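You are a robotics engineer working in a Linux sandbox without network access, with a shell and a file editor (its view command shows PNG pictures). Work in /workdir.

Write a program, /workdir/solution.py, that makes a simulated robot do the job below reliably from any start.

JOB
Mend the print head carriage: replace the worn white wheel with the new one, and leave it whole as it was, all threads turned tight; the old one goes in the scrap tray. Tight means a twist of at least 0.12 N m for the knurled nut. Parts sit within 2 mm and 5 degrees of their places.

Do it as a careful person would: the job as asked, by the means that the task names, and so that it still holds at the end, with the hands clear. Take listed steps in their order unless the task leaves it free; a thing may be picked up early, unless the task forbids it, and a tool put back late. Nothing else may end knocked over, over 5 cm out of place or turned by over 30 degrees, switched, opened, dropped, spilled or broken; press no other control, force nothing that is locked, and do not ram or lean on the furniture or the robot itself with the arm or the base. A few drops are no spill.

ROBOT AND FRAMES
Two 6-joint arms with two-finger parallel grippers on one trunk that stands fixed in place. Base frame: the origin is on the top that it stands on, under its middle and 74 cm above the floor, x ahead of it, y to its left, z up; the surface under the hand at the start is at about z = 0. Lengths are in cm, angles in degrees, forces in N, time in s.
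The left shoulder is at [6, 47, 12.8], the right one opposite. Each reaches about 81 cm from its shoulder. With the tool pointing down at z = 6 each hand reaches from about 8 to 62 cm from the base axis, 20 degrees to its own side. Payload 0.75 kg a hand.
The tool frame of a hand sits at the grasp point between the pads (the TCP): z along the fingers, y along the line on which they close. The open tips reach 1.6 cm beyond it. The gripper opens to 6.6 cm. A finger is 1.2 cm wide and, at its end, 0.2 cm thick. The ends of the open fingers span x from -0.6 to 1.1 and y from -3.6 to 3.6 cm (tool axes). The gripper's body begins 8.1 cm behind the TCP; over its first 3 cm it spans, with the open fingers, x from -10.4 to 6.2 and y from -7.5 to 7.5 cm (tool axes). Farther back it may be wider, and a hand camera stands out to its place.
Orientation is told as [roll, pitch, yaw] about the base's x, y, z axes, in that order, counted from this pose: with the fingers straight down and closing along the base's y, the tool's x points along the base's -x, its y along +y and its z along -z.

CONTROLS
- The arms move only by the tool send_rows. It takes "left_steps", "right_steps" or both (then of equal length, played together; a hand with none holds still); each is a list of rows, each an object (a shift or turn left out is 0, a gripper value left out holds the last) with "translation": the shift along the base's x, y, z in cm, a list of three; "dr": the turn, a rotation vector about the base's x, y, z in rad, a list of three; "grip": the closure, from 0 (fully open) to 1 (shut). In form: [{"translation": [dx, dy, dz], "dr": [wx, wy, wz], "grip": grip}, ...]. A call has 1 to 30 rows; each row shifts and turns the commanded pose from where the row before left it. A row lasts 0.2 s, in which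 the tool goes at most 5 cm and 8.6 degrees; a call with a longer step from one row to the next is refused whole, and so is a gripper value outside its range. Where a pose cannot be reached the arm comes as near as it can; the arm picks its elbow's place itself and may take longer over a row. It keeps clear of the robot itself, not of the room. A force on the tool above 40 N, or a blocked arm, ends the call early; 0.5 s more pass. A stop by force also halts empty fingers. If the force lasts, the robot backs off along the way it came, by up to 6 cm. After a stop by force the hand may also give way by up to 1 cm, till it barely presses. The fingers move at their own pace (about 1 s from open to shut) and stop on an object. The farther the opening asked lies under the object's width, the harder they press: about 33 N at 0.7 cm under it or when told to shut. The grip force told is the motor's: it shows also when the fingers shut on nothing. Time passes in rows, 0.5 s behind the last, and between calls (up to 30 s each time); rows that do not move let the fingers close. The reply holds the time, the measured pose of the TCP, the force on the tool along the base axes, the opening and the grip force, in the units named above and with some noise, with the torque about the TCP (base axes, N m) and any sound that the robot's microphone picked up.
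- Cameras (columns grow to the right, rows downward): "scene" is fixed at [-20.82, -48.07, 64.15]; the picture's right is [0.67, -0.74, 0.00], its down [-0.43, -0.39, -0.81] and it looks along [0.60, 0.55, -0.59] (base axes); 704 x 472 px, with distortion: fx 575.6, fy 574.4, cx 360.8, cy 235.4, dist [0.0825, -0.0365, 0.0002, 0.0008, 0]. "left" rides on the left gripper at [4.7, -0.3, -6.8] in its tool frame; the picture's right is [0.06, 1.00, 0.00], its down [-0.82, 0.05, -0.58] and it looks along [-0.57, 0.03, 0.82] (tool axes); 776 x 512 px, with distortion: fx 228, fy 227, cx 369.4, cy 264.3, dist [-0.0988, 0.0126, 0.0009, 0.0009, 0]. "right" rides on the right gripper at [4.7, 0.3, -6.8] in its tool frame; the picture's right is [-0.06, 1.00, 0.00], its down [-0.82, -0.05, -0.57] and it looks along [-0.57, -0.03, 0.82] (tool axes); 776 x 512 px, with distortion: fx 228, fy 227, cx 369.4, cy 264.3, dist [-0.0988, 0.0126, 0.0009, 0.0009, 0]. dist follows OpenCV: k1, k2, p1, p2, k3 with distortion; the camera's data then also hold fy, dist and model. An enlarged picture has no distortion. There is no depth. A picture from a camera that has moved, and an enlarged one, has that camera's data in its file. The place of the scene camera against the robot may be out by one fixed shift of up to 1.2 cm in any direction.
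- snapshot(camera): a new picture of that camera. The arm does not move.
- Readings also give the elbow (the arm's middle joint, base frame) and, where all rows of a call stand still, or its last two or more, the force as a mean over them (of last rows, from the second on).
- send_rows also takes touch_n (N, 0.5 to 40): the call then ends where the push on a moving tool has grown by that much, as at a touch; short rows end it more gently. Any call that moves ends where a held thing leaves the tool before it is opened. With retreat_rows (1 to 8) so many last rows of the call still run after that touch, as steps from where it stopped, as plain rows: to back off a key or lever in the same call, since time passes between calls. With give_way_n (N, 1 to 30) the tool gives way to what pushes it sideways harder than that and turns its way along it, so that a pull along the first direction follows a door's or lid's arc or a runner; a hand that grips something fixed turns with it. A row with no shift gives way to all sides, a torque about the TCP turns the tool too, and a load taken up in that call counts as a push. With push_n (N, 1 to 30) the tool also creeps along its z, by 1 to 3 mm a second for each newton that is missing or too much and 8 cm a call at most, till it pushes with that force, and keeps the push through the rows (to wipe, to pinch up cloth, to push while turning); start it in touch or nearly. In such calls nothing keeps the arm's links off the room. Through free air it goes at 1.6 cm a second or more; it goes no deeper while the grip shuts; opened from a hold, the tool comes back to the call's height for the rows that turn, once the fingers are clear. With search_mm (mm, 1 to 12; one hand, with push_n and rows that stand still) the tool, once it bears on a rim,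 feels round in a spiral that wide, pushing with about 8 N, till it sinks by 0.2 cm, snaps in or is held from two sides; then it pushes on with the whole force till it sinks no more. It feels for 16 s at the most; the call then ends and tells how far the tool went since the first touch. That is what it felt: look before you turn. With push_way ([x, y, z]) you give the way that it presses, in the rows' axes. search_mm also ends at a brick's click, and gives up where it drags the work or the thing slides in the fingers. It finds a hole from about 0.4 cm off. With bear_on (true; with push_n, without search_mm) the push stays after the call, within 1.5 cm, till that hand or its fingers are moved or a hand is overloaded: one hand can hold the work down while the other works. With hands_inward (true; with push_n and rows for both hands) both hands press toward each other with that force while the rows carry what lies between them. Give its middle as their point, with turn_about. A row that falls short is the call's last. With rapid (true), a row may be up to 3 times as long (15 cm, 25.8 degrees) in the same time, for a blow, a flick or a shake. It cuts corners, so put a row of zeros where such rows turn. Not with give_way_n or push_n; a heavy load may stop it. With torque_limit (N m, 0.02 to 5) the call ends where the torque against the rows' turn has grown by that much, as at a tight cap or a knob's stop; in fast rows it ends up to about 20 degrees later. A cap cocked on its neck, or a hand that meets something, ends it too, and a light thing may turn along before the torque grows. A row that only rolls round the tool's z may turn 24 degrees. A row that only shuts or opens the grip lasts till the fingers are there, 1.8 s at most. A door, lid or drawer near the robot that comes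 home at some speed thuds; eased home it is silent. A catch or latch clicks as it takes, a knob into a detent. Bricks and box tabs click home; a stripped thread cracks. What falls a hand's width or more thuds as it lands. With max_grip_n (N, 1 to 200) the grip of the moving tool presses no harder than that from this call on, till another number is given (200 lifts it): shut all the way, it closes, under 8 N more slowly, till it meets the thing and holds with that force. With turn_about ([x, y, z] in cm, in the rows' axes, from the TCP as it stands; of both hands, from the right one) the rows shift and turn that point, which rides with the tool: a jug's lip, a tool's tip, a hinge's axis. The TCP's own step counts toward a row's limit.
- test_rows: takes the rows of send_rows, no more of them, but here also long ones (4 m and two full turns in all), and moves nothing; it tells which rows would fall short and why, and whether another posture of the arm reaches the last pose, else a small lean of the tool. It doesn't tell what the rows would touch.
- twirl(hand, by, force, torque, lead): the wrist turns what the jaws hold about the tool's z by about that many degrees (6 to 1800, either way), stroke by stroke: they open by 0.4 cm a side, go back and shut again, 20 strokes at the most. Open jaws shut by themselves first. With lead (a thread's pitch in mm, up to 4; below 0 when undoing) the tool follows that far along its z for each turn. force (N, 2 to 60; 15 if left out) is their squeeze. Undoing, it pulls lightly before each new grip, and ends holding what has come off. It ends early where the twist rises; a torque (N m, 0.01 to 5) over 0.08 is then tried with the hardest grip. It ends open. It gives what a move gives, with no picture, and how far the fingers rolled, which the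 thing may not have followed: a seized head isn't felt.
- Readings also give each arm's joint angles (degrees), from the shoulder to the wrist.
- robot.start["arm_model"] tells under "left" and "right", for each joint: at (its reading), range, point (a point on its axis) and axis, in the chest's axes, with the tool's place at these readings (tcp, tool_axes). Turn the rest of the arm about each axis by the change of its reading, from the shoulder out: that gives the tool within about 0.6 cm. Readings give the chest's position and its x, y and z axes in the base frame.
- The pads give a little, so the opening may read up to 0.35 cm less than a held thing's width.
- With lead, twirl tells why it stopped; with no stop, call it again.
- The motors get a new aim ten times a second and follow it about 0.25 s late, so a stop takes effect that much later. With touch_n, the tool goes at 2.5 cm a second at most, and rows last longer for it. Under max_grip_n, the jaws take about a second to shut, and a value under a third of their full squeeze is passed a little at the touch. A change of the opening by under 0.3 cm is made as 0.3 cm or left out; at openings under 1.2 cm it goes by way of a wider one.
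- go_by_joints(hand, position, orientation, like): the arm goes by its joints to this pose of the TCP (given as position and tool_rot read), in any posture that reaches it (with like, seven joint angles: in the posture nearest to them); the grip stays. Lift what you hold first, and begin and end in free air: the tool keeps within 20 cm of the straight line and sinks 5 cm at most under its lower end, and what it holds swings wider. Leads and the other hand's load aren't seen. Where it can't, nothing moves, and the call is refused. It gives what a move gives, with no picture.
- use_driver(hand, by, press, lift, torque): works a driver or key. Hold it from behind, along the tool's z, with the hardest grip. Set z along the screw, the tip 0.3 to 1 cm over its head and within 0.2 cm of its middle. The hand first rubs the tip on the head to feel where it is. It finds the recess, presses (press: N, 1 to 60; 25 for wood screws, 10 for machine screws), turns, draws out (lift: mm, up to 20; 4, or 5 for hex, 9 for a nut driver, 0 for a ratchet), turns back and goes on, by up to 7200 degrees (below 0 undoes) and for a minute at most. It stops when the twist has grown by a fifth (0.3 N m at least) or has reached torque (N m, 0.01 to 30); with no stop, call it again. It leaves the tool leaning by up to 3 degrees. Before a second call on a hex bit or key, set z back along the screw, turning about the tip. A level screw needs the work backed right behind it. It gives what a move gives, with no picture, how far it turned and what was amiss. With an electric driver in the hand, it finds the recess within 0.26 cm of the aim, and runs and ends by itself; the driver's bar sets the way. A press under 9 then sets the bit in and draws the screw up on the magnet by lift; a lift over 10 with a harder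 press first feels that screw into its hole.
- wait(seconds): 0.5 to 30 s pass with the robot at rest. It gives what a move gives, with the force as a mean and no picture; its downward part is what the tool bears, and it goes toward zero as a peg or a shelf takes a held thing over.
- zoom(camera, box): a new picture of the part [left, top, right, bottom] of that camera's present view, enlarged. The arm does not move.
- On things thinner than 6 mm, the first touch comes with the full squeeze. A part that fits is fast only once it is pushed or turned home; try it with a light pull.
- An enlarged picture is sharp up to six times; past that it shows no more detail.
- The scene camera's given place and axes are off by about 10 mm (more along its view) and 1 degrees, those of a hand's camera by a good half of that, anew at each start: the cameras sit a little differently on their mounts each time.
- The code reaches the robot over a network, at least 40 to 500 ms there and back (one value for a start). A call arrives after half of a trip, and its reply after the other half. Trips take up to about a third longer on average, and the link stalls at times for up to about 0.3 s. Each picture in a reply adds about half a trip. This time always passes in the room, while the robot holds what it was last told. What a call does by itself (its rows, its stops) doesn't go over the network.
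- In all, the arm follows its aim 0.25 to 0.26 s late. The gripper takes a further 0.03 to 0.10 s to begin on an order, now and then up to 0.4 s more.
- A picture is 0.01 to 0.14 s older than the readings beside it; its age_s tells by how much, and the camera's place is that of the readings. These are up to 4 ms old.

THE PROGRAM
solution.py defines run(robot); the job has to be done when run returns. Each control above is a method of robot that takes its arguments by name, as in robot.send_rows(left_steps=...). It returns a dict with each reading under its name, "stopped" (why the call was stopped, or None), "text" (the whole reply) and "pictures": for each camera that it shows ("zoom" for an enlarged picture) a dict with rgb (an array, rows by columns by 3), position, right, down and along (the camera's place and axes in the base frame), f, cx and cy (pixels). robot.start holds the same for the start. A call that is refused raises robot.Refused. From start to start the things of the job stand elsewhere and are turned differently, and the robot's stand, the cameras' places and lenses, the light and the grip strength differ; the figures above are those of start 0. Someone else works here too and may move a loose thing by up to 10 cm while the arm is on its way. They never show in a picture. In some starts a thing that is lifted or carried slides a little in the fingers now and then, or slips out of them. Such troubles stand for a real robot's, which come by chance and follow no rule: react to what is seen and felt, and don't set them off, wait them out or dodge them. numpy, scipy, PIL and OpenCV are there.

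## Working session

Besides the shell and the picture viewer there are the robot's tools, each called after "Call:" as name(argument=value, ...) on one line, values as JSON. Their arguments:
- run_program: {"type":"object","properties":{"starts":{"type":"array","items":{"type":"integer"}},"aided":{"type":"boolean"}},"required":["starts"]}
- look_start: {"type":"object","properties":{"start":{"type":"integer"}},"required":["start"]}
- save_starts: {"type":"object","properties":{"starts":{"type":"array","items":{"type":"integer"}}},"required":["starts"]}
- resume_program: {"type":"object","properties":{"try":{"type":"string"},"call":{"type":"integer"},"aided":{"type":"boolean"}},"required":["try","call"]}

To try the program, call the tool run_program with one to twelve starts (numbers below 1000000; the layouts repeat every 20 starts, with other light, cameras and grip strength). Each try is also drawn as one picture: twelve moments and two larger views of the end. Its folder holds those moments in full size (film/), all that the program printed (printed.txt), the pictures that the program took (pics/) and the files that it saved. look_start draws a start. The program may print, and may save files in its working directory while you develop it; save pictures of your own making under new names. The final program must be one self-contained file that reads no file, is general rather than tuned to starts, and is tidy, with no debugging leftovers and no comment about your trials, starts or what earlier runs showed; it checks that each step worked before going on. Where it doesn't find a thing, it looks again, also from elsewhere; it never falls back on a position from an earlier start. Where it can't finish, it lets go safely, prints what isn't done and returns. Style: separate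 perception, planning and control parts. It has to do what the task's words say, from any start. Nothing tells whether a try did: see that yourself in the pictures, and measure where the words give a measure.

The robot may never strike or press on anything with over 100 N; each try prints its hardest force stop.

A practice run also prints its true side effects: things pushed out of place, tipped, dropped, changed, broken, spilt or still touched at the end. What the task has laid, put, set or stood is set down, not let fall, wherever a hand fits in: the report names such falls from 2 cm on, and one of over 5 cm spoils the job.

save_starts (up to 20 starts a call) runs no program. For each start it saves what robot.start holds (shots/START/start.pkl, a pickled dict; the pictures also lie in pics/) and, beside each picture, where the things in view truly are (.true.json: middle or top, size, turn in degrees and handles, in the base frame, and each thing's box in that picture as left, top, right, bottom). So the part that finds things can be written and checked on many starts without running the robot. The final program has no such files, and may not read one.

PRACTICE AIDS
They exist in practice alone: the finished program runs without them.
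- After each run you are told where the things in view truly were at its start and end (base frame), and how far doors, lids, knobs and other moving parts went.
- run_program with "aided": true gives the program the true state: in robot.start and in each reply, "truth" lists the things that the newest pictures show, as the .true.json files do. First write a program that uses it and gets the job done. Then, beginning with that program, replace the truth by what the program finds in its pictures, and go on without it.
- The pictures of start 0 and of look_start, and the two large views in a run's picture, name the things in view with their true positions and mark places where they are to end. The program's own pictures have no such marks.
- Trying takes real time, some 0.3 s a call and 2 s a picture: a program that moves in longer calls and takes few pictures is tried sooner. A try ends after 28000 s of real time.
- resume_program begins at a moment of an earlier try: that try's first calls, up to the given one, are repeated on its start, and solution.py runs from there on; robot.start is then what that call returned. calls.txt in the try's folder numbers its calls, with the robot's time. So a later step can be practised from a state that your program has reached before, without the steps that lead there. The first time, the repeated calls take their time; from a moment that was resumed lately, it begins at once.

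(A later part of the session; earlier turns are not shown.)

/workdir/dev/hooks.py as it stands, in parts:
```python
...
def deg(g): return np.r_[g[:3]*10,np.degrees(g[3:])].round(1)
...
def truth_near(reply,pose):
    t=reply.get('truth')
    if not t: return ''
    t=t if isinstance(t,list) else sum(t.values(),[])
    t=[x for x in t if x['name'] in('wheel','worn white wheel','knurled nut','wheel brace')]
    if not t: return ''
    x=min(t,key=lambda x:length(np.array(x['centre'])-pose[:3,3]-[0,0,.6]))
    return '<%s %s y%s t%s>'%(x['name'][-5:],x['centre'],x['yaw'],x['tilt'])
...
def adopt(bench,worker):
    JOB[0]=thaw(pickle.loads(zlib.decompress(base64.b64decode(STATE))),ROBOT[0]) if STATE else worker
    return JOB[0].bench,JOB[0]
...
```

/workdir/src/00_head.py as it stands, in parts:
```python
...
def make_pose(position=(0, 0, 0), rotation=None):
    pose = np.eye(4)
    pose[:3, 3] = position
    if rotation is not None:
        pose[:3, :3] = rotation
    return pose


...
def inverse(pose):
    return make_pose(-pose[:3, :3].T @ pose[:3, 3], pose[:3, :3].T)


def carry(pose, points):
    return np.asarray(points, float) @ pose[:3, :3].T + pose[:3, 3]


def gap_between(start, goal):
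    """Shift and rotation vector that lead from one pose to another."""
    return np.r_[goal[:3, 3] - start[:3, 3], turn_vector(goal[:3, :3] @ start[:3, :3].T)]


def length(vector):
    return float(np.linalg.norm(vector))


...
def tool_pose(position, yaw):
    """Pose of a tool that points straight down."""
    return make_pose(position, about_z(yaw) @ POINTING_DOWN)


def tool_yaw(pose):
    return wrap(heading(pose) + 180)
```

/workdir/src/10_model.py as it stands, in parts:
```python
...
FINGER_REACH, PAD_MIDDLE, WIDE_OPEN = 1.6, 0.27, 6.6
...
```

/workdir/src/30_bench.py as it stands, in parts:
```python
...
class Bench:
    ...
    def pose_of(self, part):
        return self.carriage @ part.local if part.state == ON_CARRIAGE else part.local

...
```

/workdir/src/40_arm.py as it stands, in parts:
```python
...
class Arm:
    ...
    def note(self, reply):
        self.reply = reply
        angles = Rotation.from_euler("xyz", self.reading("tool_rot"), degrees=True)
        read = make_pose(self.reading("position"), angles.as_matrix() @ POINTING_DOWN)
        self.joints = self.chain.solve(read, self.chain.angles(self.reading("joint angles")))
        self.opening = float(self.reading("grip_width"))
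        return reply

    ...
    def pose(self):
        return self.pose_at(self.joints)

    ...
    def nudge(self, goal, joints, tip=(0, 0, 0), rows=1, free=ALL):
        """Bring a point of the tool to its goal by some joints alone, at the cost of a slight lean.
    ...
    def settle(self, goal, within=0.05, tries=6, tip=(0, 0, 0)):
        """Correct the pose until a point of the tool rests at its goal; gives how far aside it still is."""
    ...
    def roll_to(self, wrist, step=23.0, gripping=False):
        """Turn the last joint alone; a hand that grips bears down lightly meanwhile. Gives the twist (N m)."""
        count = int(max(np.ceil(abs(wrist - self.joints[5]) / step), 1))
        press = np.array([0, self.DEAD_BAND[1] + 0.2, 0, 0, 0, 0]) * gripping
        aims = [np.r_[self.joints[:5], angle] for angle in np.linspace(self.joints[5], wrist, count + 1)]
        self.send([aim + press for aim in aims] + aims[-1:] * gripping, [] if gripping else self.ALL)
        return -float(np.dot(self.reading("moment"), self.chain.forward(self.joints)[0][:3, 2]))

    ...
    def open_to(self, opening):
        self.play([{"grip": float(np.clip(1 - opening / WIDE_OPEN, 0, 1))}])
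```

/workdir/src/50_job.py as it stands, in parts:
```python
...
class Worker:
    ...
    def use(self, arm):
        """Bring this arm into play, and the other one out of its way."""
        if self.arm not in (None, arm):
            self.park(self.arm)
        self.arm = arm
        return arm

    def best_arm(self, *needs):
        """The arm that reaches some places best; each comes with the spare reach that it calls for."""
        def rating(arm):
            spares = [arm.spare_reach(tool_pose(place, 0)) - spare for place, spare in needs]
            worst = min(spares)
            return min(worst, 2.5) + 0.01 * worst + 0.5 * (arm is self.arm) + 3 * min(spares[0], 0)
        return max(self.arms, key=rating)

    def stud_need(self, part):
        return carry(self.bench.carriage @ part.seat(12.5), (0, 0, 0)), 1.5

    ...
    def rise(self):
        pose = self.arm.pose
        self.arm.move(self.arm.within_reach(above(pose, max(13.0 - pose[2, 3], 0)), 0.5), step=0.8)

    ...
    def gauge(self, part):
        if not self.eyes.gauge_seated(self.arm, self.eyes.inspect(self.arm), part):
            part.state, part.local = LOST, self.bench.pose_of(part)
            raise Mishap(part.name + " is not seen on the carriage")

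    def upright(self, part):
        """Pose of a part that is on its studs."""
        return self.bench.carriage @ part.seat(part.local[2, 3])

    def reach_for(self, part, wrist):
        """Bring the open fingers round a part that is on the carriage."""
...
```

```bash
cd /workdir; sed -n 70,200p src/40_arm.py; cat dev/hooks.py; cat dev/again.py dev/build.py dev/res.py
```

```text
    DEAD_BAND = np.array([0.27, 0.65, 0.24, 0.05, 0.0, 0.5])
    FIRST_SAG = np.array([0, -1.2, 0, 0, 0, 0])
    SAG_GAIN = np.array([0.5, 0.5, 0.5, 0.35, 0.35, 0.2])
    ALL, UPPER_ARM = [0, 1, 2, 3, 4, 5], [1, 2]
    WRIST, ELBOW, SHOULDER = [3, 4, 5], [2, 3, 4, 5], [1, 3, 4, 5]
    FIRST_DOUBT = np.array([3.0, 1.5, 1.5, 2.5, 2.5, 2.5, 1.2, 1.2, 0.3])
    DRIFT = np.array([0.02, 0.03, 0.03, 0.03, 0.03, 0.03, 0.01, 0.01, 0.01])

    def __init__(self, robot, side):
        self.robot, self.side = robot, side
        self.chain = Kinematics(robot.start, side)
        self.lens = robot.start["pictures"][side]
        self.errors, self.doubt = np.zeros(9), np.diag(self.FIRST_DOUBT ** 2)
        self.note(robot.start)
        self.sag = self.FIRST_SAG
        self.command, self.anchored = self.chain.forward(self.joints + self.sag)[0], False
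        self.mount = inverse(self.chain.forward(self.joints)[0]) @ View(self.lens).read
        self.last_fix, self.gains = self.joints, np.ones(3)

    def note(self, reply):
        self.reply = reply
        angles = Rotation.from_euler("xyz", self.reading("tool_rot"), degrees=True)
        read = make_pose(self.reading("position"), angles.as_matrix() @ POINTING_DOWN)
        self.joints = self.chain.solve(read, self.chain.angles(self.reading("joint angles")))
        self.opening = float(self.reading("grip_width"))
        return reply

    def reading(self, name):
        return self.reply[self.side + "_" + name]

    def pose_at(self, joints):
        return make_pose(self.errors[6:]) @ self.chain.forward(joints + self.errors[:6])[0]

    def joints_for(self, pose, near):
        return self.chain.solve(make_pose(-self.errors[6:]) @ pose, near + self.errors[:6]) - self.errors[:6]

    @property
    def pose(self):
        return self.pose_at(self.joints)

    @property
    def camera(self):
        return self.pose @ self.mount

    def spare_reach(self, pose):
        """How far the arm is from being stretched out at this tool pose."""
        wrist = pose[:3, 3] - self.chain.hand * pose[:3, 2] - self.errors[6:]
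        return self.chain.span - length(wrist - self.chain.shoulder)

    def bearing(self, pose):
        """Direction from the shoulder to a pose: the tool's yaw with the wrist at its middle."""
        x, y, _ = pose[:3, 3] - self.errors[6:] - self.chain.shoulder
        return float(np.degrees(np.arctan2(y, x)))

    def wrist_at(self, pose):
        return wrap(self.bearing(pose) - tool_yaw(pose) - self.errors[5])

    def within_reach(self, pose, spare=2.0):
        """The pose, leant outward about the TCP as far as the arm needs to reach it."""
        axis = about_z(self.bearing(pose)) @ [0, -1, 0]
        for angle in range(0, 46):
            leant = make_pose(pose[:3, 3], turn(np.radians(angle) * axis) @ pose[:3, :3])
            if self.spare_reach(leant) >= spare:
                break
        return leant

    def learn(self, pose, spread):
        """Take in a measured true pose of the tool; `spread` is the covariance of its shift and turn."""
        travelled = np.abs(self.joints - self.last_fix)[:5].sum()
        doubt = self.doubt + np.diag(self.DRIFT ** 2) * (1 + travelled / 10)
        slope = np.c_[self.chain.forward(self.joints + self.errors[:6])[1], np.eye(6, 3)]
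        gain = doubt @ slope.T @ np.linalg.inv(slope @ doubt @ slope.T + spread)
        before = self.errors
        for _ in range(3):
            self.errors = before + gain @ (gap_between(self.pose, pose) + slope @ (self.errors - before))
        self.doubt, self.last_fix = doubt - gain @ slope @ doubt, self.joints

    def zoom(self, points, margin=0.0):
        """An enlarged view of these true points, with a margin in cm."""
        local = carry(inverse(self.camera), points)
        depth = np.maximum(local[:, 2:], 2.0)
        flat = np.concatenate([(local[:, :2] + side * margin) / depth for side in (-1, 1)]).clip(-1.6, 1.6)
        square = (flat ** 2).sum(axis=1, keepdims=True)
        bent = flat * (1 + self.lens["dist"][0] * square + self.lens["dist"][1] * square ** 2)
        pixels = bent * self.lens["f"] + [self.lens["cx"], self.lens["cy"]]
        size = np.array(self.lens["rgb"].shape[1::-1])
        half = size * np.clip((np.ptp(pixels, axis=0) / size).max(), 1 / 6, 0.98) / 2
        middle = np.clip((pixels.min(axis=0) + pixels.max(axis=0)) / 2, half, size - half)
        box = [int(round(value)) for value in (*(middle - half), *(middle + half))]
        return View(self.robot.zoom(camera=self.side, box=box)["pictures"]["zoom"], self.gains)

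    def snapshot(self):
        return View(self.robot.snapshot(camera=self.side)["pictures"][self.side], self.gains)

    def anchor(self):
        """In free air, make sure of the commanded pose: the rows only ever change it."""
        angles = Rotation.from_matrix(self.command[:3, :3] @ POINTING_DOWN).as_euler("xyz", degrees=True)
        self.note(self.robot.go_by_joints(hand=self.side, position=self.command[:3, 3].tolist(),
                                          orientation=angles.tolist(), like=list(self.reading("joint angles"))))
        self.anchored = True

    def play(self, rows):
        """Send rows; tells why they were stopped, which sets the commanded pose to the measured one."""
        stop = self.note(self.robot.send_rows(**{self.side + "_steps": rows}))["stopped"]
        if stop:
            self.command, self.anchored = self.chain.forward(self.joints)[0], False
            #DEV
            note('stop', stop)
            #END
        return stop

    def send(self, aims, free=ALL):
        """Play one row for each aim (joint angles). The joints that are free to follow show how much they sag."""
        poses = [self.command] + [self.chain.forward(aim + self.sag)[0] for aim in aims]
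        rows = [row for start, goal in zip(poses, poses[1:]) for row in rows_between(start, goal)]
        before = self.joints
        for first in range(0, len(rows), 30):
            stop = self.play(rows[first:first + 30])
            if stop:
                raise Mishap(stop)
        self.command, slack, moved = poses[-1], aims[-1] - self.joints, self.joints - before
        one_way = (np.abs(moved) > 0.08) & np.all(np.diff(aims, axis=0) * np.sign(moved) > -0.02, axis=0)
        friction = np.where(one_way, np.sign(moved) * self.DEAD_BAND, slack.clip(-self.DEAD_BAND, self.DEAD_BAND))
        self.sag = self.sag + np.isin(range(6), free) * self.SAG_GAIN * (slack - friction)

    def follow(self, poses, lead=1.0, free=ALL):
        """Lead the tool through true poses, one for each row."""
        path = [self.joints]
        for pose in poses:
            path.append(self.joints_for(pose, path[-1]))
import pickle,base64,zlib,traceback
np.set_printoptions(precision=2,suppress=True,linewidth=200)
class Log:
    def __init__(s,robot): s.r=robot; s.start=robot.start; s.Refused=robot.Refused; s.calls=[]; s.n=0; s.t=0; s.states={}
    def __getattr__(s,name):
        if name.startswith('__'): raise AttributeError(name)
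        def f(**k):
            if name in('zoom','snapshot') and JOB[0] is not None: s.states[s.n+1]=freeze(JOB[0])
            r=getattr(s.r,name)(**k); s.n+=1; s.t=r.get('time',s.t)
            s.calls.append((s.n,name,k,{a:b for a,b in r.items() if a not in('pictures','text')})); return r
        return f
    def save(s): pickle.dump(({a:b for a,b in s.start.items() if a!='pictures'},s.calls),open('log.pkl','wb')); open('states.z','wb').write(zlib.compress(pickle.dumps(s.states)))
def draw(v):
    im=np.ascontiguousarray(v.rgb.clip(0,255).astype(np.uint8)[:,:,::-1])
    for px,n,off,hit in v.marks:
        for p,h in zip(px,hit): cv2.circle(im,tuple(np.round(p*16).astype(int)),12,(0,255,0) if h else (255,0,255),-1,cv2.LINE_AA,4)
    return im
NOTES=[]; ROBOT=[None]; JOB=[None]
def note(*a,view=None):
    r=ROBOT[0]; line='%d %.0fs '%(r.n,r.t)+' '.join('%.2f'%x if isinstance(x,(float,np.floating)) else str(x) for x in a)
    NOTES.append(line); open('notes.txt','a').write(line+'\n')
    if view is not None:
        view.tag=getattr(view,'tag',None) or 'v%04d_%s.jpg'%(r.n,a[0].split()[0]); cv2.imwrite(view.tag,draw(view))
def deg(g): return np.r_[g[:3]*10,np.degrees(g[3:])].round(1)
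def show_map(b):
    im=np.zeros(GRID.shape[:2]+(3,),np.uint8); im[b.bare]=(110,150,180)
    for x,y,z in b.tops(np.array([30,0]),99): cv2.circle(im,(int((y+50)/CELL),int(x/CELL)),1,(255-int(z*9),0,int(z*9)),-1)
    cv2.imwrite('map%04d.png'%ROBOT[0].n,im[::-1,::-1])
def truth_near(reply,pose):
    t=reply.get('truth')
    if not t: return ''
    t=t if isinstance(t,list) else sum(t.values(),[])
    t=[x for x in t if x['name'] in('wheel','worn white wheel','knurled nut','wheel brace')]
    if not t: return ''
    x=min(t,key=lambda x:length(np.array(x['centre'])-pose[:3,3]-[0,0,.6]))
    return '<%s %s y%s t%s>'%(x['name'][-5:],x['centre'],x['yaw'],x['tilt'])
KINDS=[NUTS,WHEELS,WORN_WHEELS,BRACES]
def freeze(job):
    b=job.bench; P=lambda p:dict(vars(p),kind=[k is p.kind for k in KINDS].index(True))
    return dict(parts=[P(p) for p in b.parts],bench={k:v for k,v in vars(b).items() if k not in('nuts','wheels','brace','spare','parts','worn')},
      arms=[dict({k:v for k,v in vars(a).items() if k not in('robot','reply','lens','chain')},chain=vars(a.chain),lens=dict(a.lens,rgb=a.lens['rgb'].shape)) for a in job.arms],
      arm=job.arms.index(job.arm) if job.arm else None,worn=b.parts.index(b.worn) if b.worn else None,n=ROBOT[0].n)
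def thaw(d,robot):
    job=Worker.__new__(Worker); job.bench=b=Bench(); job.eyes=Eyes(b); vars(b).update(d['bench']); job.arms=[]
    for p,v in zip(b.parts,d['parts']): vars(p).update(v,kind=KINDS[v['kind']])
    for v in d['arms']:
        a=Arm.__new__(Arm); vars(a).update(v); a.chain=Kinematics.__new__(Kinematics); vars(a.chain).update(v['chain']); a.lens['rgb']=np.zeros(v['lens']['rgb'],np.uint8); a.robot=robot; job.arms.append(a)
        if a.side+'_position' in robot.start: a.note(robot.start)
    job.arm=job.arms[d['arm']] if d['arm'] is not None else None; b.worn=b.parts[d['worn']] if d['worn'] is not None else None; robot.n=d['n']
    return job
STATE=None; STOP=None
class Enough(Exception): pass
def checkpoint(what):
    open('state%04d.txt'%ROBOT[0].n,'wb').write(base64.b64encode(zlib.compress(pickle.dumps(freeze(JOB[0]))))); note('===',what)
    if STOP and what.startswith(STOP): raise Enough()
def adopt(bench,worker):
    JOB[0]=thaw(pickle.loads(zlib.decompress(base64.b64decode(STATE))),ROBOT[0]) if STATE else worker
    return JOB[0].bench,JOB[0]
_run=run; _Worker_init=Worker.__init__
def run(robot):
    robot=ROBOT[0]=Log(robot)
    if STATE: Worker.__init__=lambda *a:None
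    try: _run(robot); note('=== end')
    except Enough: print('enough')
    except Exception as e:
        note(traceback.format_exc()); print('CRASH',repr(e))
    finally: robot.save()
"""Offline: job state and picture at a zoom/snapshot call of a run."""
import json,sys,os,pickle,glob,zlib
from PIL import Image
for f in sorted(glob.glob('/workdir/src/*.py')): exec(compile(open(f).read(),f,'exec'))
exec(open('/workdir/dev/hooks.py').read())
def note(*a,view=None):
    if not QUIET[0]: print(' '.join('%.2f'%x if isinstance(x,(float,np.floating)) else str(x) for x in a))
    if view is not None: LASTVIEW[0]=view
LASTVIEW=[None]; QUIET=[False]
class Fake:
    def __init__(s,pic): s.pic=pic; s.start={}; s.n=0; s.t=0
    def zoom(s,**k): return {'pictures':{'zoom':s.pic}}
    def snapshot(s,camera): return {'pictures':{camera:s.pic}}
_C={}
def run_data(d):
    if d not in _C:
        calls=pickle.load(open(d+'/log.pkl','rb'))[1]; states=pickle.loads(zlib.decompress(open(d+'/states.z','rb').read()))
        z=[c[0] for c in calls if c[1]=='zoom']; zp=sorted(glob.glob(d+'/pics/*_zoom.png'),key=lambda f:int(os.path.basename(f).split('_')[0]))
        files=dict(zip(z,zp[len(zp)-len(z):]))
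        for side in('left','right'):
            z=[c[0] for c in calls if c[1]=='snapshot' and c[2]['camera']==side]; zp=sorted(glob.glob(d+'/pics/*_%s.png'%side),key=lambda f:int(os.path.basename(f).split('_')[0]))
            files.update(zip(z,zp[len(zp)-len(z):]))
        _C[d]=({c[0]:c for c in calls},states,files)
    return _C[d]
def at(d,n):
    calls,states,files=run_data(d); f=files[n][:-4]
    p=json.load(open(f+'.json')); p['rgb']=np.array(Image.open(f+'.png').convert('RGB'))
    robot=ROBOT[0]=Fake(p); job=thaw(copy.deepcopy(states[n]),robot)
    side=calls[n][2]['camera']; arm=[a for a in job.arms if a.side==side][0]
    return job,arm,View(p,arm.gains)
def looks(d,word):
    return [int(l.split()[0]) for l in open(d+'/notes.txt') if word in l and l[0].isdigit()]
"""build.py final | build.py dev [extra.py]"""
import sys,glob,re
mode=sys.argv[1]
text=''.join(open(f).read() for f in sorted(glob.glob('/workdir/src/*.py')))
if mode=='final':
    text=re.sub(r'(?ms)^[ ]*#DEV\n.*?^[ ]*#END\n','',text)
else:
    text+='\n'+open('/workdir/dev/hooks.py').read()
    for f in sys.argv[2:]: text+='\n'+open(f).read()
compile(text,'solution.py','exec')
open('/workdir/solution.py','w').write(text)
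print(len(text.splitlines()),'lines')
"""res.py run_folder call [stop-prefix] [extra.py]: build a solution that resumes there"""
import sys,os
d,k=sys.argv[1],int(sys.argv[2]); stop=sys.argv[3] if len(sys.argv)>3 and sys.argv[3]!='-' else None
open('/workdir/dev/_res.py','w').write("STATE='%s'; STOP=%r\n"%(open(d+'/state%04d.txt'%k).read(),stop))
os.system('python3 /workdir/dev/build.py dev /workdir/dev/_res.py '+' '.join(sys.argv[4:]))
```

```bash
cd /workdir; ls runs/ | tail -8; sed -n 1,60p runs/017_start5/notes.txt | cut -c1-260
```

```text
014_start5
014_start9
015_start5
016_start5
017_start1
017_start40
017_start5
017_start9
7 6s fingers left 0.99
10 8s assembly left 0.84 477 [22.73 -1.12  0.56] 0.10 2.88
19 18s fingers right 0.91
22 20s assembly right 0.92 457 [22.86  0.17  0.35] -1.69 3.60
26 24s map [23.98  0.18  0.  ] 0.10 tray [25.51 12.28] wheel [32.15 -8.8 ] [[32.5, -8.8], [32.3, -8.8], [32.4, -9.0], [32.7, -9.1], [32.1, -8.8], [37.7, -46.0]]
26 24s === find the new wheel
28 26s scan [32.15 -8.8 ] tray None
29 26s examine the new wheel 1.00 165 [32.25 -8.66  0.37]
29 26s === take off nut 1
32 32s inspect 1.00 0.98 inn [ 3.  -1.5 -3.6  0.2  0.5 -0.2] car [-0.2 -0.1  0.1 -0.  -0.1  0.1] up 0.04
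32 32s seated nut 1 0.98 59 [-0.02  0.    0.  ] 0.10
37 39s turn -45 twist -0.14 1.94 (1, array([0.08, 0.01, 0.9 ])) [ 0.09 -0.04  0.87] <d nut [21.0, 0.0, 9.1] y-46.0 t0> 
44 46s shut nut 1 0.00 23.30
45 47s TROUBLE take off nut 1 the fingers did not close on nut 1
47 49s === take off nut 1
50 52s inspect 1.00 0.98 inn [ 0.7 -0.4 -0.1  0.2  0.3 -0. ] car [-0.1  0.3  0.  -0.  -0.1  0. ] up 0.05
50 52s seated nut 1 0.96 53 [-0.01  0.    0.01] 0.10
57 61s turn -45 twist -0.08 1.98 (1, array([0.18, 0.04, 1.05])) [0.16 0.02 1.05] <d nut [21.0, 0.0, 9.1] y-23.0 t0> 
64 72s turn -331 twist -0.10 1.94 (0, array([0.16, 0.04, 1.  ])) [0.21 0.03 0.94] <d nut [21.0, 0.0, 9.1] y-50.0 t0> 
72 86s turn -331 twist -0.11 1.94 (4, array([0.15, 0.08, 0.94])) [0.14 0.03 0.89] <d nut [21.0, 0.0, 9.2] y-78.0 t0> 
78 98s turn -330 twist -0.14 1.94 (2, array([0.12, 0.05, 0.98])) [0.16 0.03 0.95] <d nut [21.0, 0.0, 9.3] y-107.0 t0> 
84 110s turn -330 twist -0.17 1.94 (2, array([0.11, 0.02, 0.96])) [0.14 0.01 0.94] <d nut [21.0, 0.0, 9.4] y-137.0 t0> 
86 111s inspect 0.99 0.93 inn [ 1.  -0.2 -0.   0.1  0.4 -0. ] car [-0.  -0.2  0.2 -0.1 -0.1  0.3] up 0.06
86 111s seated nut 1 0.88 52 [-0.01  0.01  0.33] 0.09
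91 122s turn -331 twist -0.13 1.94 (2, array([0.2 , 0.03, 1.04])) [0.2  0.03 1.03] <d nut [21.0, 0.0, 9.4] y-166.0 t0> 
96 133s turn -331 twist -0.10 1.94 (1, array([0.2 , 0.03, 0.99])) [0.11 0.05 1.02] <d nut [21.0, 0.1, 9.5] y165.0 t1> 
101 144s turn -331 twist -0.10 1.94 (1, array([0.16, 0.02, 1.12])) [0.15 0.06 1.14] <d nut [21.0, 0.1, 9.5] y136.0 t1> 
103 145s inspect 0.99 0.95 inn [ 0.7  0.2  0.2  0.   0.3 -0.1] car [ 0.1  0.1  0.1 -0.1 -0.1 -0.4] up 0.05
103 145s seated nut 1 0.84 47 [-0.01  0.02  0.47] 0.19
113 154s inspect 1.00 0.96 inn [ 0.5 -0.2  0.2  0.   0.3  0.1] car [ 0.1  0.2  0.  -0.1 -0.1 -0.4] up 0.04
113 154s   up 8.84 [-0.3  0.2  0.  -0.2 -0.1  0.3]
115 155s inspect 1.00 0.96 inn [ 0.4 -0.   0.   0.1  0.2 -0. ] car [ 0.2  0.2  0.1 -0.  -0.1 -0.3] up 0.05
115 155s   up 8.89 [-0.3 -0.4  0.  -0.3  0.1 -0.1]
117 157s inspect 1.00 0.95 inn [ 0.4 -0.1  0.1  0.1  0.2  0.1] car [ 0.2  0.2  0.1 -0.1 -0.1 -0.4] up 0.04
117 157s   up 9.03 [-0.1  0.2 -0.   0.   0.   0.2]
119 158s inspect 1.00 0.95 inn [ 0.2 -0.2  0.1  0.   0.2 -0.1] car [ 0.2  0.2  0.  -0.  -0.1 -0.2] up 0.03
119 158s   up 9.13 [-0.3 -0.8  0.  -0.2  0.2  0.1]
121 160s inspect 1.00 0.94 inn [ 0.2  0.3 -0.3  0.1  0.2  0. ] car [ 0.2  0.   0.2 -0.  -0.  -0.3] up 0.06
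121 160s   up 9.28 [-0.  -1.   0.  -0.2  0.1 -0. ]
123 161s inspect 1.00 0.95 inn [ 0.1 -0.3 -0.1  0.   0.1  0. ] car [ 0.2  0.2  0.1 -0.1 -0.  -0.3] up 0.04
123 161s   up 9.55 [ 0.1 -0.7  0.  -0.3  0.2 -0.1]
125 163s inspect 0.97 0.95 inn [ 0.7 -0.3  0.6 -0.   0.1  0.1] car [ 0.   0.2 -0.1 -0.  -0.1 -0.4] up 0.00
125 163s   up 9.87 [ 0.2 -0.2 -0.   0.2 -0.  -0.1]
127 164s inspect 1.00 0.96 inn [ 0.1  0.2 -0.3  0.1  0.1  0. ] car [ 0.3  0.   0.1 -0.  -0.  -0.3] up 0.05
127 164s   up 10.23 [ 0.8  0.9 -0.   0.4 -0.1  0. ]
127 164s === set aside nut 1
129 167s scan [ 22. -14.] tray None
130 167s held nut 1 0.76 156 [ 0.5  0.   0.3  0.2  2.8 -0. ] [0.3 0.  2.1] 2.31
130 167s lay nut 1 right [ 21.78 -14.01   2.11] -179.90 2.31 room 3.02 spare 22.64
133 173s down [-0.8  0.6 -0.   0.3 -0.2  0.5] <d nut [22.0, -14.2, 0.7] y77.0 t2>
137 177s examine nut 1 0.86 107 [ 22.02 -13.82   0.1 ]
137 177s === take off nut 2
141 188s inspect 0.99 0.94 inn [-0.1  0.2  0.1 -0.1  0.1 -0. ] car [ 0.1  0.1  0.   0.   0.  -0.2] up 0.00
141 188s seated nut 2 0.89 54 [-0.    0.01  0.04] 0.06
150 199s turn -45 twist -0.09 1.94 (1, array([0.04, 0.01, 1.03])) [0.09 0.05 1.03] <d nut [27.0, -2.6, 9.1] y-60.0 t0> 
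155 208s turn -331 twist -0.10 1.94 (1, array([0.1 , 0.01, 1.02])) [ 0.13 -0.    0.97] <d nut [27.0, -2.6, 9.1] y-88.0 t0> 
160 219s turn -331 twist -0.08 1.94 (1, array([0.16, 0.04, 1.  ])) [0.1  0.02 0.98] <d nut [27.0, -2.6, 9.2] y-116.0 t0> 
166 231s turn -330 twist -0.12 1.94 (2, array([0.22, 0.05, 1.07])) [0.18 0.   1.07] <d nut [27.0, -2.6, 9.3] y-146.0 t0> 
175 246s turn -331 twist -0.12 1.94 (5, array([0.15, 0.05, 0.95])) [0.12 0.02 0.93] <d nut [27.0, -2.6, 9.4] y-175.0 t0> 
177 247s inspect 0.99 0.87 inn [ 0.7  0.1 -0.1  0.   0.2  0.1] car [-0.4 -0.  -0.1 -0.   0.1  0.4] up 0.00
```

```bash
cd /workdir; python3 dev/calls.py runs/017_start5 30 46 | cut -c1-330; cat dev/calls.py dev/tr.py
```

```text
30 30 r 13 [-13.09   8.69  -7.81] [ -4.9   3.1 -75.4]  -> [21.6, -1.03, 12.95] [-3.3, 1.3, -77.8] [ 69.8  27.1  70.3   3.6  83.1 147. ] w 6.61 F [0.7, 0.0, 3.2]   
31 32 r 1 [0 0 0] [0. 0. 0.] 0.5084848484848485 -> [21.54, -1.04, 12.83] [-3.3, 1.2, -77.8] [ 69.9  27.2  70.4   3.4  83.1 147.2] w 3.19 F [0.2, -1.9, 2.3]   
33 33 r 1 [-0.08  0.16  0.6 ] [1.3 0.5 0.9]  -> [21.25, -0.93, 12.82] [-4.0, 1.7, -77.5] [ 69.9  27.3  70.4   4.3  83.1 146.8] w 3.19 F [0.7, 1.7, 0.9]   
34 34 r 4 [-0.21 -0.01 -2.77] [-1.5 -0.7 -0.9]  -> [21.28, -0.9, 10.58] [-3.6, 1.2, -77.9] [ 70.1  28.2  73.2   3.8  79.5 147.3] w 3.19 F [0.2, -0.1, 3.1]   
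35 35 r 1 [0.18 0.21 0.6 ] [1.4 0.2 0.7]  -> [21.21, -0.75, 10.53] [-3.5, 1.6, -77.8] [ 70.2  28.2  73.3   3.9  79.  147.2] w 3.19 F [2.1, 6.3, 1.3]   
36 36 r 1 [0 0 0] [0. 0. 0.] 1.0 -> [21.22, -0.7, 10.52] [-3.4, 1.8, -77.7] [ 70.2  28.2  73.3   3.9  78.8 147.1] w 1.94 F [1.7, 6.4, 2.6]   
37 39 r 8 [0.15 0.07 0.03] [ 2.9 -1.6 44.5]  -> [21.3, -0.64, 10.5] [-0.9, 3.7, -33.1] [ 70.2  28.2  73.3   4.   78.5 102.4] w 1.94 F [1.5, 5.9, 1.9]   
38 40 r 1 [0 0 0] [0. 0. 0.] 0.3872727272727273 -> [21.31, -0.67, 10.45] [-0.8, 3.7, -32.8] [ 70.2  28.2  73.5   3.9  78.3 102.1] w 4.03 F [2.5, 7.6, 2.2]   
39 41 r 4 [ 0.09  0.03 -0.07] [ -2.9   3.1 -63.9]  -> [21.25, -0.18, 10.73] [-3.4, 2.3, -95.4] [ 70.4  27.9  73.5   4.   77.2 164.9] w 4.07 F [2.4, 10.5, 1.9]   
40 42 r 2 [-0.08 -0.26 -0.69] [-2.2  0.2  0.8]  -> [21.14, -0.59, 10.53] [-3.4, 0.4, -95.5] [ 70.5  28.5  72.8   3.5  79.1 165.3] w 4.03 F [-1.7, -4.0, 0.5]   
41 43 r 1 [ 0.18 -0.2   0.35] [ 0.2 -0.4  0.8]  -> [21.14, -0.62, 10.52] [-3.2, 0.3, -95.2] [ 70.6  28.5  72.8   3.3  79.2 165.2] w 4.03 F [-0.4, 4.4, 1.0]   
42 44 r 1 [-0.01 -0.05 -0.01] [-0.2 -0.1 -1. ]  -> [21.18, -0.64, 10.51] [-3.0, 0.2, -95.1] [ 70.7  28.5  72.8   3.   79.2 165.1] w 4.03 F [1.6, 6.5, 1.1]   
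43 45 r 1 [0.03 0.06 0.27] [-0.  -0.1 -0. ]  -> [21.2, -0.7, 10.58] [-3.0, 0.0, -95.1] [ 70.7  28.5  72.7   2.9  79.5 165.2] w 4.03 F [-0.5, 0.3, -1.2]   
44 46 r 1 [0 0 0] [0. 0. 0.] 1.0 -> [21.12, -0.67, 10.67] [-3.0, 0.0, -95.3] [ 70.7  28.5  72.5   3.   79.7 165.4] w 0.0 F [-0.3, 1.9, 1.7]   
45 47 r 1 [0 0 0] [0. 0. 0.] 0.5084848484848485 -> [21.08, -0.69, 10.68] [-3.1, -0.1, -95.3] [ 70.7  28.5  72.5   3.   79.8 165.5] w 3.19 F [-0.2, 4.2, 1.8]   
46 48 r 1 [0 0 0] [0. 0. 0.] 0.4545454545454545 -> [21.09, -0.69, 10.69] [-3.1, -0.1, -95.3] [ 70.7  28.4  72.5   3.   79.8 165.5] w 3.57 F [-0.2, 4.0, 0.4]   
import sys,pickle,numpy as np
np.set_printoptions(precision=2,suppress=True,linewidth=220)
st,calls=pickle.load(open(sys.argv[1]+'/log.pkl','rb')); a,b=int(sys.argv[2]),int(sys.argv[3])
for n,name,k,r in calls:
    if not a<=n<=b or name!='send_rows': continue
    side='left' if 'left_steps' in k else 'right'; rows=k[side+'_steps']
    t=np.sum([x.get('translation',[0,0,0]) for x in rows],0); d=np.degrees(np.sum([x.get('dr',[0,0,0]) for x in rows],0))
    tr=''
    if len(sys.argv)>4:
        T=r.get('truth') or []; T=T if isinstance(T,list) else sum(T.values(),[])
        tr=[(x['centre'],x['tilt']) for x in T if sys.argv[4] in x['name']]
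    print(n,'%.0f'%r['time'],side[0],len(rows),t,d.round(1),rows[-1].get('grip',''),'->',r[side+'_position'],r[side+'_tool_rot'],np.array(r[side+'_joint angles'])[[0,1,3,4,5,6]],'w',r[side+'_grip_width'],'F',r[side+'_ft_force'],r['stopped'] or '',r.get('sound',''),tr)
import sys,pickle
st,calls=pickle.load(open(sys.argv[1]+'/log.pkl','rb')); a,b=int(sys.argv[2]),int(sys.argv[3])
for n,name,k,r in calls:
    if a<=n<=b:
        T=r.get('truth') or []; T=T if isinstance(T,list) else sum(T.values(),[])
        print(n,name[:4],r.get('time'),[(x['name'][-5:],x['centre'],x['yaw'],x['tilt']) for x in T if any(w in x['name'] for w in sys.argv[4:]) and 'centre' in x],r.get('sound',''),r.get('left_grip_width'),r.get('right_grip_width'))
```

```bash
cd /workdir; python3 dev/calls.py runs/014_start5 180 195 | cut -c1-330; ls runs/017_start5 | head -30; cat runs/017_start5/printed.txt | tail -30 | cut -c1-400
```

```text
180 269 l 1 [0.   0.26 0.15] [0.4 0.6 0.2]  -> [26.53, 2.67, 12.86] [2.4, -1.9, 150.5] [  63.9   27.6   69.7    3.    82.9 -145.9] w 3.19 F [-1.1, 2.2, -0.8]   
181 270 l 4 [-0.16 -0.09 -2.32] [-0.5 -0.7  0.1]  -> [26.62, 2.55, 10.91] [2.9, -0.8, 150.7] [  64.    27.6   73.5    2.9   77.9 -145.9] w 3.19 F [0.8, -0.5, 2.0]   
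182 271 l 1 [ 0.11  0.16 -0.12] [-0.1  0.2  0.4]  -> [26.48, 2.63, 10.67] [2.9, -1.1, 150.8] [  64.    27.6   73.9    3.1   77.7 -145.9] w 3.19 F [1.3, -1.8, 2.4]   
183 272 l 2 [ 0.03 -0.12  0.17] [ -0.9  -1.2 -20.3]  -> [26.49, 2.61, 10.65] [3.1, 0.0, 131.1] [  64.    27.6   73.9    3.1   77.6 -165.6] w 3.19 F [-1.0, 2.9, 0.7]   
184 273 l 1 [ 0.26 -0.05 -0.02] [-0.1 -0.7  0.3]  -> [26.67, 2.65, 10.6] [2.7, 0.3, 130.7] [  64.    27.6   74.     2.6   77.4 -165.9] w 3.19 F [-1.0, 1.1, 0.6]   
185 274 l 1 [ 0.04 -0.02 -0.04] [-0.1 -0.1  0.3]  -> [26.76, 2.51, 10.55] [2.8, 0.7, 130.9] [  64.    27.7   74.1    2.5   76.8 -165.7] w 3.19 F [1.7, -4.6, 2.3]   
186 275 l 1 [0 0 0] [0. 0. 0.] 1.0 -> [26.77, 2.5, 10.54] [2.8, 0.8, 131.0] [  64.    27.7   74.1    2.5   76.7 -165.7] w 1.94 F [1.4, -2.4, 3.3]   
187 279 l 16 [ 0.01 -0.02 -0.05] [  5.9  20.6 330.8]  -> [26.75, 2.53, 10.57] [1.7, 2.1, 101.6] [ 64.1  27.5  74.4   2.3  76.5 165.1] w 1.94 F [-1.1, 4.7, 1.4]   
188 280 l 1 [0 0 0] [0. 0. 0.] 0.5084848484848485 -> [26.76, 2.46, 10.55] [1.8, 2.3, 102.5] [ 64.1  27.5  74.4   2.3  76.3 166. ] w 3.23 F [2.1, -3.2, 2.1]   
189 284 l 16 [-0.1   0.03  0.03] [  -4.2  -21.9 -331.8]  -> [28.71, 2.98, 10.69] [2.3, 2.4, 133.2] [  62.1   27.5   74.2    1.6   75.4 -165.2] w 3.19 F [6.7, -1.7, 1.0]   
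190 285 l 5 [-1.21 -0.38 -0.37] [1.5 1.7 1. ]  -> [28.59, 3.02, 10.85] [2.2, 1.3, 134.0] [  62.1   27.9   73.1    1.7   77.1 -164.4] w 3.15 F [6.7, 3.0, 0.6]   
191 287 l 4 [-1.17 -0.16 -0.29] [ 0.6  0.9 -0.6]  -> [28.51, 3.08, 10.91] [2.3, 1.0, 134.5] [  62.1   27.9   72.9    1.9   77.5 -163.9] w 3.12 F [12.9, -1.4, 6.3]   
192 288 l 4 [-1.06 -0.31 -0.17] [ 0.3  0.6 -0.9]  -> [28.33, 2.95, 11.06] [2.6, 0.7, 135.0] [  62.2   28.1   72.5    2.3   78.  -163.4] w 3.12 F [13.1, 2.6, 5.7]   
193 290 l 4 [-0.94 -0.25  0.52] [-0.5 -0.1 -1.2]  -> [27.95, 2.8, 11.53] [2.7, 1.3, 134.5] [  62.7   27.4   72.6    2.3   77.9 -163.4] w 3.08 F [17.8, -4.3, 11.3]   
194 291 l 4 [-0.73 -0.14 -1.  ] [ 1.1  0.8 -0.8]  -> [28.1, 2.73, 11.3] [2.4, 1.3, 134.4] [  62.7   27.8   72.4    2.    77.8 -163.3] w 3.04 F [20.0, 1.4, 12.6]   
195 293 l 4 [-0.81 -0.1  -0.41] [ 0.5  0.7 -0.8]  -> [28.14, 2.68, 11.23] [2.4, 1.3, 134.4] [  62.7   27.9   72.4    1.9   77.7 -163.3] w 3.0 F [24.6, -4.5, 17.4]   
calls.txt
film
film.png
log.pkl
map0026.png
map0028.png
map0129.png
map0207.png
map0354.png
map0393.png
map0445.png
map0447.png
map0458.png
map0466.png
map0470.png
map0503.png
map0544.png
map0654.png
map0768.png
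notes.txt
pics
printed.txt
solution.py
state0026.txt
state0029.txt
state0047.txt
state0127.txt
state0137.txt
state0205.txt
state0215.txt
Trouble (take off nut 1): the fingers did not close on nut 1
Trouble (take off nut 3): nut 3 does not come loose
Trouble (pick up the new wheel): the new wheel is not where it was
The wheel is replaced and the nuts are tight.
```

```bash
cd /workdir; grep -n "seated nut 3" runs/017_start5/notes.txt | cut -c1-200; grep -n "examine\|scan\|TROUBLE" runs/017_start9/notes.txt | sed -n 14,50p | cut -c1-220; cat dev/mont.py; cat dev/x1.py
```

```text
85:220 319s seated nut 3 0.91 64 [ 0. -0.  0.] 0.06
92:255 377s seated nut 3 0.55 36 [ 0.   -0.01  0.21] 0.10
98:284 429s seated nut 3 0.52 34 [ 0.01 -0.    0.38] 0.20
102:297 454s seated nut 3 0.64 42 [-0.01 -0.02  0.36] 0.18
106:311 479s seated nut 3 0.57 37 [-0.   -0.02  0.36] 0.19
110:321 501s seated nut 3 0.51 33 [-0.   -0.01  0.36] 0.13
114:326 514s seated nut 3 0.94 60 [ 0.01 -0.02  0.41] 0.25
118:342 539s seated nut 3 0.58 38 [0.01 0.   0.43] 0.15
385:791 1125s seated nut 3 0.80 51 [-0.    0.    0.42] 0.05
388:798 1135s seated nut 3 0.89 57 [-0.   -0.01  0.36] 0.10
391:804 1146s seated nut 3 0.87 53 [-0.  -0.   0.3] 0.03
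394:811 1159s seated nut 3 0.88 53 [-0.   -0.    0.22] 0.05
397:819 1172s seated nut 3 0.85 51 [-0.   -0.    0.15] 0.04
400:825 1184s seated nut 3 0.86 48 [-0.01 -0.    0.07] 0.05
421:850 1220s seated nut 3 0.87 52 [-0.    0.    0.01] 0.04
435:870 1247s seated nut 3 0.96 68 [-0.    0.01  0.01] 0.12
173:404 611s examine failed the worn wheel [array([26.87, 12.62,  0.4 ])]
174:404 611s TROUBLE scrap the worn wheel the worn wheel is not seen in the tray
176:408 618s scan [26.77 12.67] tray [26.7  12.67]
177:409 618s examine the worn wheel 0.90 88 [26.85 12.65  0.46]
179:412 622s scan [26.85 12.65] tray [26.69 12.72]
180:413 622s examine the worn wheel 0.29 36 [26.95 12.67  0.13]
181:413 622s examine failed the worn wheel [array([26.85, 12.7 ,  0.  ])]
182:413 622s TROUBLE pick up the worn wheel the worn wheel is not where it was
184:417 628s scan [26.85 12.65] tray [26.71 12.67]
185:418 628s examine the worn wheel 0.87 86 [26.86 12.64  0.5 ]
187:421 632s scan [26.86 12.64] tray [26.71 12.7 ]
188:422 632s examine the worn wheel 0.30 38 [26.96 12.63  0.13]
189:422 632s examine failed the worn wheel [array([26.86, 12.69,  0.  ])]
190:422 632s TROUBLE pick up the worn wheel the worn wheel is not where it was
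192:426 638s scan [26.86 12.64] tray [26.7 12.7]
193:427 638s examine the worn wheel 1.00 99 [26.86 12.67  0.52]
195:430 642s scan [26.86 12.67] tray [26.72 12.75]
196:431 642s examine the worn wheel 0.30 37 [26.98 12.68  0.11]
197:431 642s examine failed the worn wheel [array([26.91, 12.72,  0.  ])]
198:431 642s TROUBLE pick up the worn wheel the worn wheel is not where it was
200:435 647s scan [26.86 12.67] tray [26.69 12.69]
201:436 647s examine the worn wheel 0.90 88 [26.85 12.65  0.49]
203:439 652s scan [26.85 12.65] tray [26.71 12.7 ]
204:440 652s examine the worn wheel 0.41 51 [26.88 12.63  0.24]
205:440 652s examine failed the worn wheel [array([26.85, 12.7 ,  0.  ])]
206:440 652s TROUBLE pick up the worn wheel the worn wheel is not where it was
208:444 656s scan [26.85 12.65] tray [26.68 12.66]
209:445 656s examine the worn wheel 0.89 87 [26.84 12.62  0.5 ]
211:448 661s scan [26.84 12.62] tray [26.71 12.72]
212:449 661s examine the worn wheel 0.32 39 [26.95 12.64  0.15]
213:449 661s examine failed the worn wheel [array([26.89, 12.72,  0.  ])]
214:449 661s TROUBLE pick up the worn wheel the worn wheel is not where it was
import sys,cv2,numpy as np
out=sys.argv[1]; cols=int(sys.argv[2]); sc=float(sys.argv[3]); fs=sys.argv[4:]
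ims=[]
for f in fs:
    im=cv2.imread(f); im=cv2.resize(im,(int(776*sc),int(512*sc)),interpolation=cv2.INTER_AREA)
    cv2.putText(im,'/'.join(f.split('/')[-3:]).replace('pics/','')[-34:-4],(3,14),0,0.45,(0,255,255),1); ims.append(im)
while len(ims)%cols: ims.append(np.zeros_like(ims[0]))
cv2.imwrite(out,np.vstack([np.hstack(ims[i:i+cols]) for i in range(0,len(ims),cols)]))
def probe(arm,tag):
    note('probe',tag)
    w=arm.joints[5]; D=[]
    for a in (-150,-60,30,120,w):
        arm.roll_to(a); D.append(arm.chain.solve(arm.command,arm.joints)-arm.joints); note('  roll',a,arm.joints,D[-1])
def _run(robot):
    bench=Bench(); w=Worker(robot,bench); JOB[0]=w
    for a in w.arms: a.anchor()
    w.survey()
    nut=bench.nuts[0]; arm=w.use(w.best_arm(w.stud_need(nut)))
    w.reach_for(nut,-100)
    for k,e in enumerate((0.27,0.27,0.27,0.5,0.1,0.0,-0.1,-0.2)):
        w.gauge(nut)
        goal = tool_pose(carry(w.upright(nut), (0, 0, nut.kind.tips + FINGER_REACH)), tool_yaw(arm.pose))
        n=robot.n; aside=arm.settle(goal @ make_pose((-e, 0, 0)), 0.05, 14, tip=(0, 0, 1.0)); n=robot.n-n
        w.shut_on(nut); b=arm.joints[5]
        at=lambda:carry(inverse(arm.pose),carry(w.upright(nut),(0,0,1.0)))
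        note('before',e,'tries',n,aside,at(),arm.joints,arm.chain.solve(arm.command,arm.joints)-arm.joints,arm.reading('moment'))
        try: st=arm.roll_to(b+45,step=3.0,torque_limit=0.15 if k<2 else 0.5,free=False)
        except Mishap as m: st=m
        note('after',st,at(),arm.joints,arm.opening,arm.reading('moment'),arm.reply['text'].split('\n')[:2],truth_near(arm.reply,bench.pose_of(nut)),arm.reply.get('sound'))
        arm.open_to(nut.gape); note('opened',arm.joints)
        if k<2:
            w.rise(); probe(arm,'after torque stop'); arm.anchor(); probe(arm,'after goto')
        else: w.rise(); arm.anchor()
        w.reach_for(nut,-100)
    w.rise()
```

```bash
cd /workdir; python3 dev/mont.py view/a.png 2 1.0 runs/017_start5/v0284_*.jpg runs/017_start5/v0326_*.jpg runs/017_start9/v0404_*.jpg runs/017_start9/v0413_*.jpg
```

```text
(no output)
```

View /workdir/view/a.png

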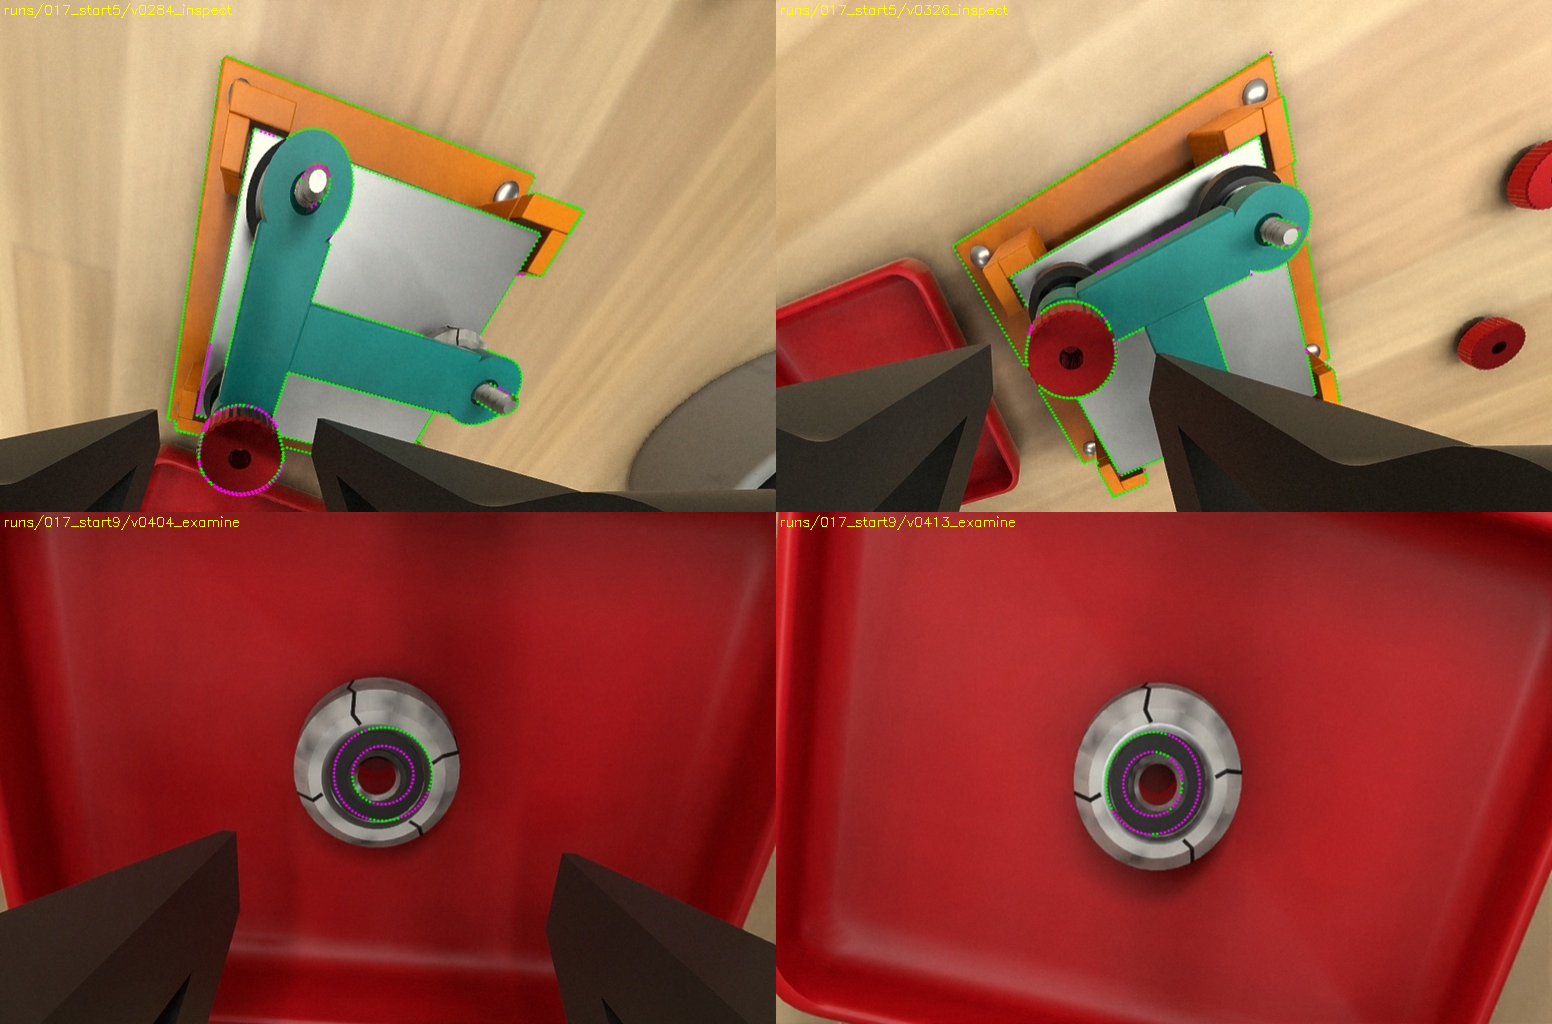

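```bash
cd /workdir; cat > dev/x2.py <<'E'
def _run(robot):
    bench,w=adopt(None,None)
    nut=bench.nuts[0]; arm=w.use(w.best_arm(w.stud_need(nut)))
    w.reach_for(nut,150)
    arm.open_to(nut.gape+0.8)
    sgn=-1
    for h in (0.75,0.6,0.45,0.35,0.25,0.15,0.05,-0.05):
        w.gauge(nut)
        goal = tool_pose(carry(w.upright(nut), (0, 0, h + FINGER_REACH)), tool_yaw(arm.pose)) @ make_pose((-0.14, 0, 0))
        for _ in range(4):
            arm.settle(goal,0.08,8,tip=(0,0,1.0))
            if abs(arm.pose[2,3]-goal[2,3])<0.05: break
            arm.nudge(goal,arm.ELBOW)
        w.gauge(nut)
        p0=arm.pose; tips=carry(inverse(w.upright(nut))@arm.pose,[(x,y,1.6) for x in(-0.17,.83) for y in(-2,2)])[:,2]
        arm.roll_to(sgn*160); sgn=-sgn
        note('ROLL',h,'tips',tips,'moved',deg(gap_between(p0,arm.pose))[:3],truth_near(arm.reply,bench.pose_of(nut)))
        if length(gap_between(p0,arm.pose)[:3])>0.4: break
    w.rise()
E
python3 dev/res.py runs/017_start5 29 - dev/x2.py
```

```text
1899 lines
```

Call:
resume_program(try="017_start5", call=29, aided=true)

```text
start 5: the program ran to its end; ended at 131 s after 98 calls; force stops 0; side effects: cr head tipped; picture: runs/018_start5/film.png
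truly, at the start (base frame, cm): wheel middle [32.5, -9.0, 0.5], turned -155.0 degrees; wheel middle [27.0, 2.6, 6.0], turned -90.0 degrees; wheel middle [27.0, -2.6, 6.0], turned -90.0 degrees; wheel brace middle [24.0, 0.0, 7.4], turned -90.0 degrees; knurled nut middle [21.0, 0.0, 9.1], turned -90.0 degrees; knurled nut middle [27.0, 2.6, 9.1], turned -90.0 degrees; knurled nut middle [27.0, -2.6, 9.1], turned -90.0 degrees; worn white wheel middle [21.0, 0.0, 6.0], turned -90.0 degrees; scrap top [25.4, 12.3, 0.4], turned 172.0 degrees; scrap tray middle [25.4, 12.3, 1.1], turned 172.0 degrees; carriage leaflet middle [52.0, 4.7, 13.3], turned -81.0 degrees; spare print head middle [24.0, 0.0, 5.3], turned -90.0 degrees; motor pinion middle [29.0, -37.0, 0.7], turned -90.0 degrees; belt pulley middle [36.5, -37.5, 0.7], turned -90.0 degrees; double gear middle [21.0, -36.0, 1.2], turned -90.0 degrees; output gear middle [30.0, -45.0, 2.0], turned -90.0 degrees
truly, at the end (base frame, cm): wheel middle [32.5, -9.0, 0.5], turned -155.0 degrees; wheel middle [27.3, 3.2, 7.6], turned -118.0 degrees; wheel middle [25.1, -1.3, 8.9], turned -112.0 degrees; wheel brace middle [23.4, 1.9, 6.8], turned -116.0 degrees; knurled nut middle [20.5, 3.0, 5.6], turned -116.0 degrees; knurled nut middle [25.4, 4.6, 9.5], turned -116.0 degrees; knurled nut middle [23.2, 0.1, 10.8], turned -116.0 degrees; worn white wheel middle [22.4, 1.5, 3.7], turned -116.0 degrees; scrap top [25.4, 12.3, 0.4], turned 172.0 degrees; spare print head middle [24.8, 0.8, 5.6], turned -116.0 degrees; scrap tray middle [25.4, 12.3, 1.1], turned 172.0 degrees; carriage leaflet middle [52.0, 4.7, 13.3], turned -81.0 degrees; double gear middle [21.0, -36.0, 1.2], turned -90.0 degrees; motor pinion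 middle [29.0, -37.0, 0.7], turned -90.0 degrees; belt pulley middle [36.5, -37.5, 0.7], turned -90.0 degrees
truly, parts that move: motor shaft turns from 0 (shut) to 360 (open) degrees: -0 at the start, -0 to -0 on the way, -0 at the end
```

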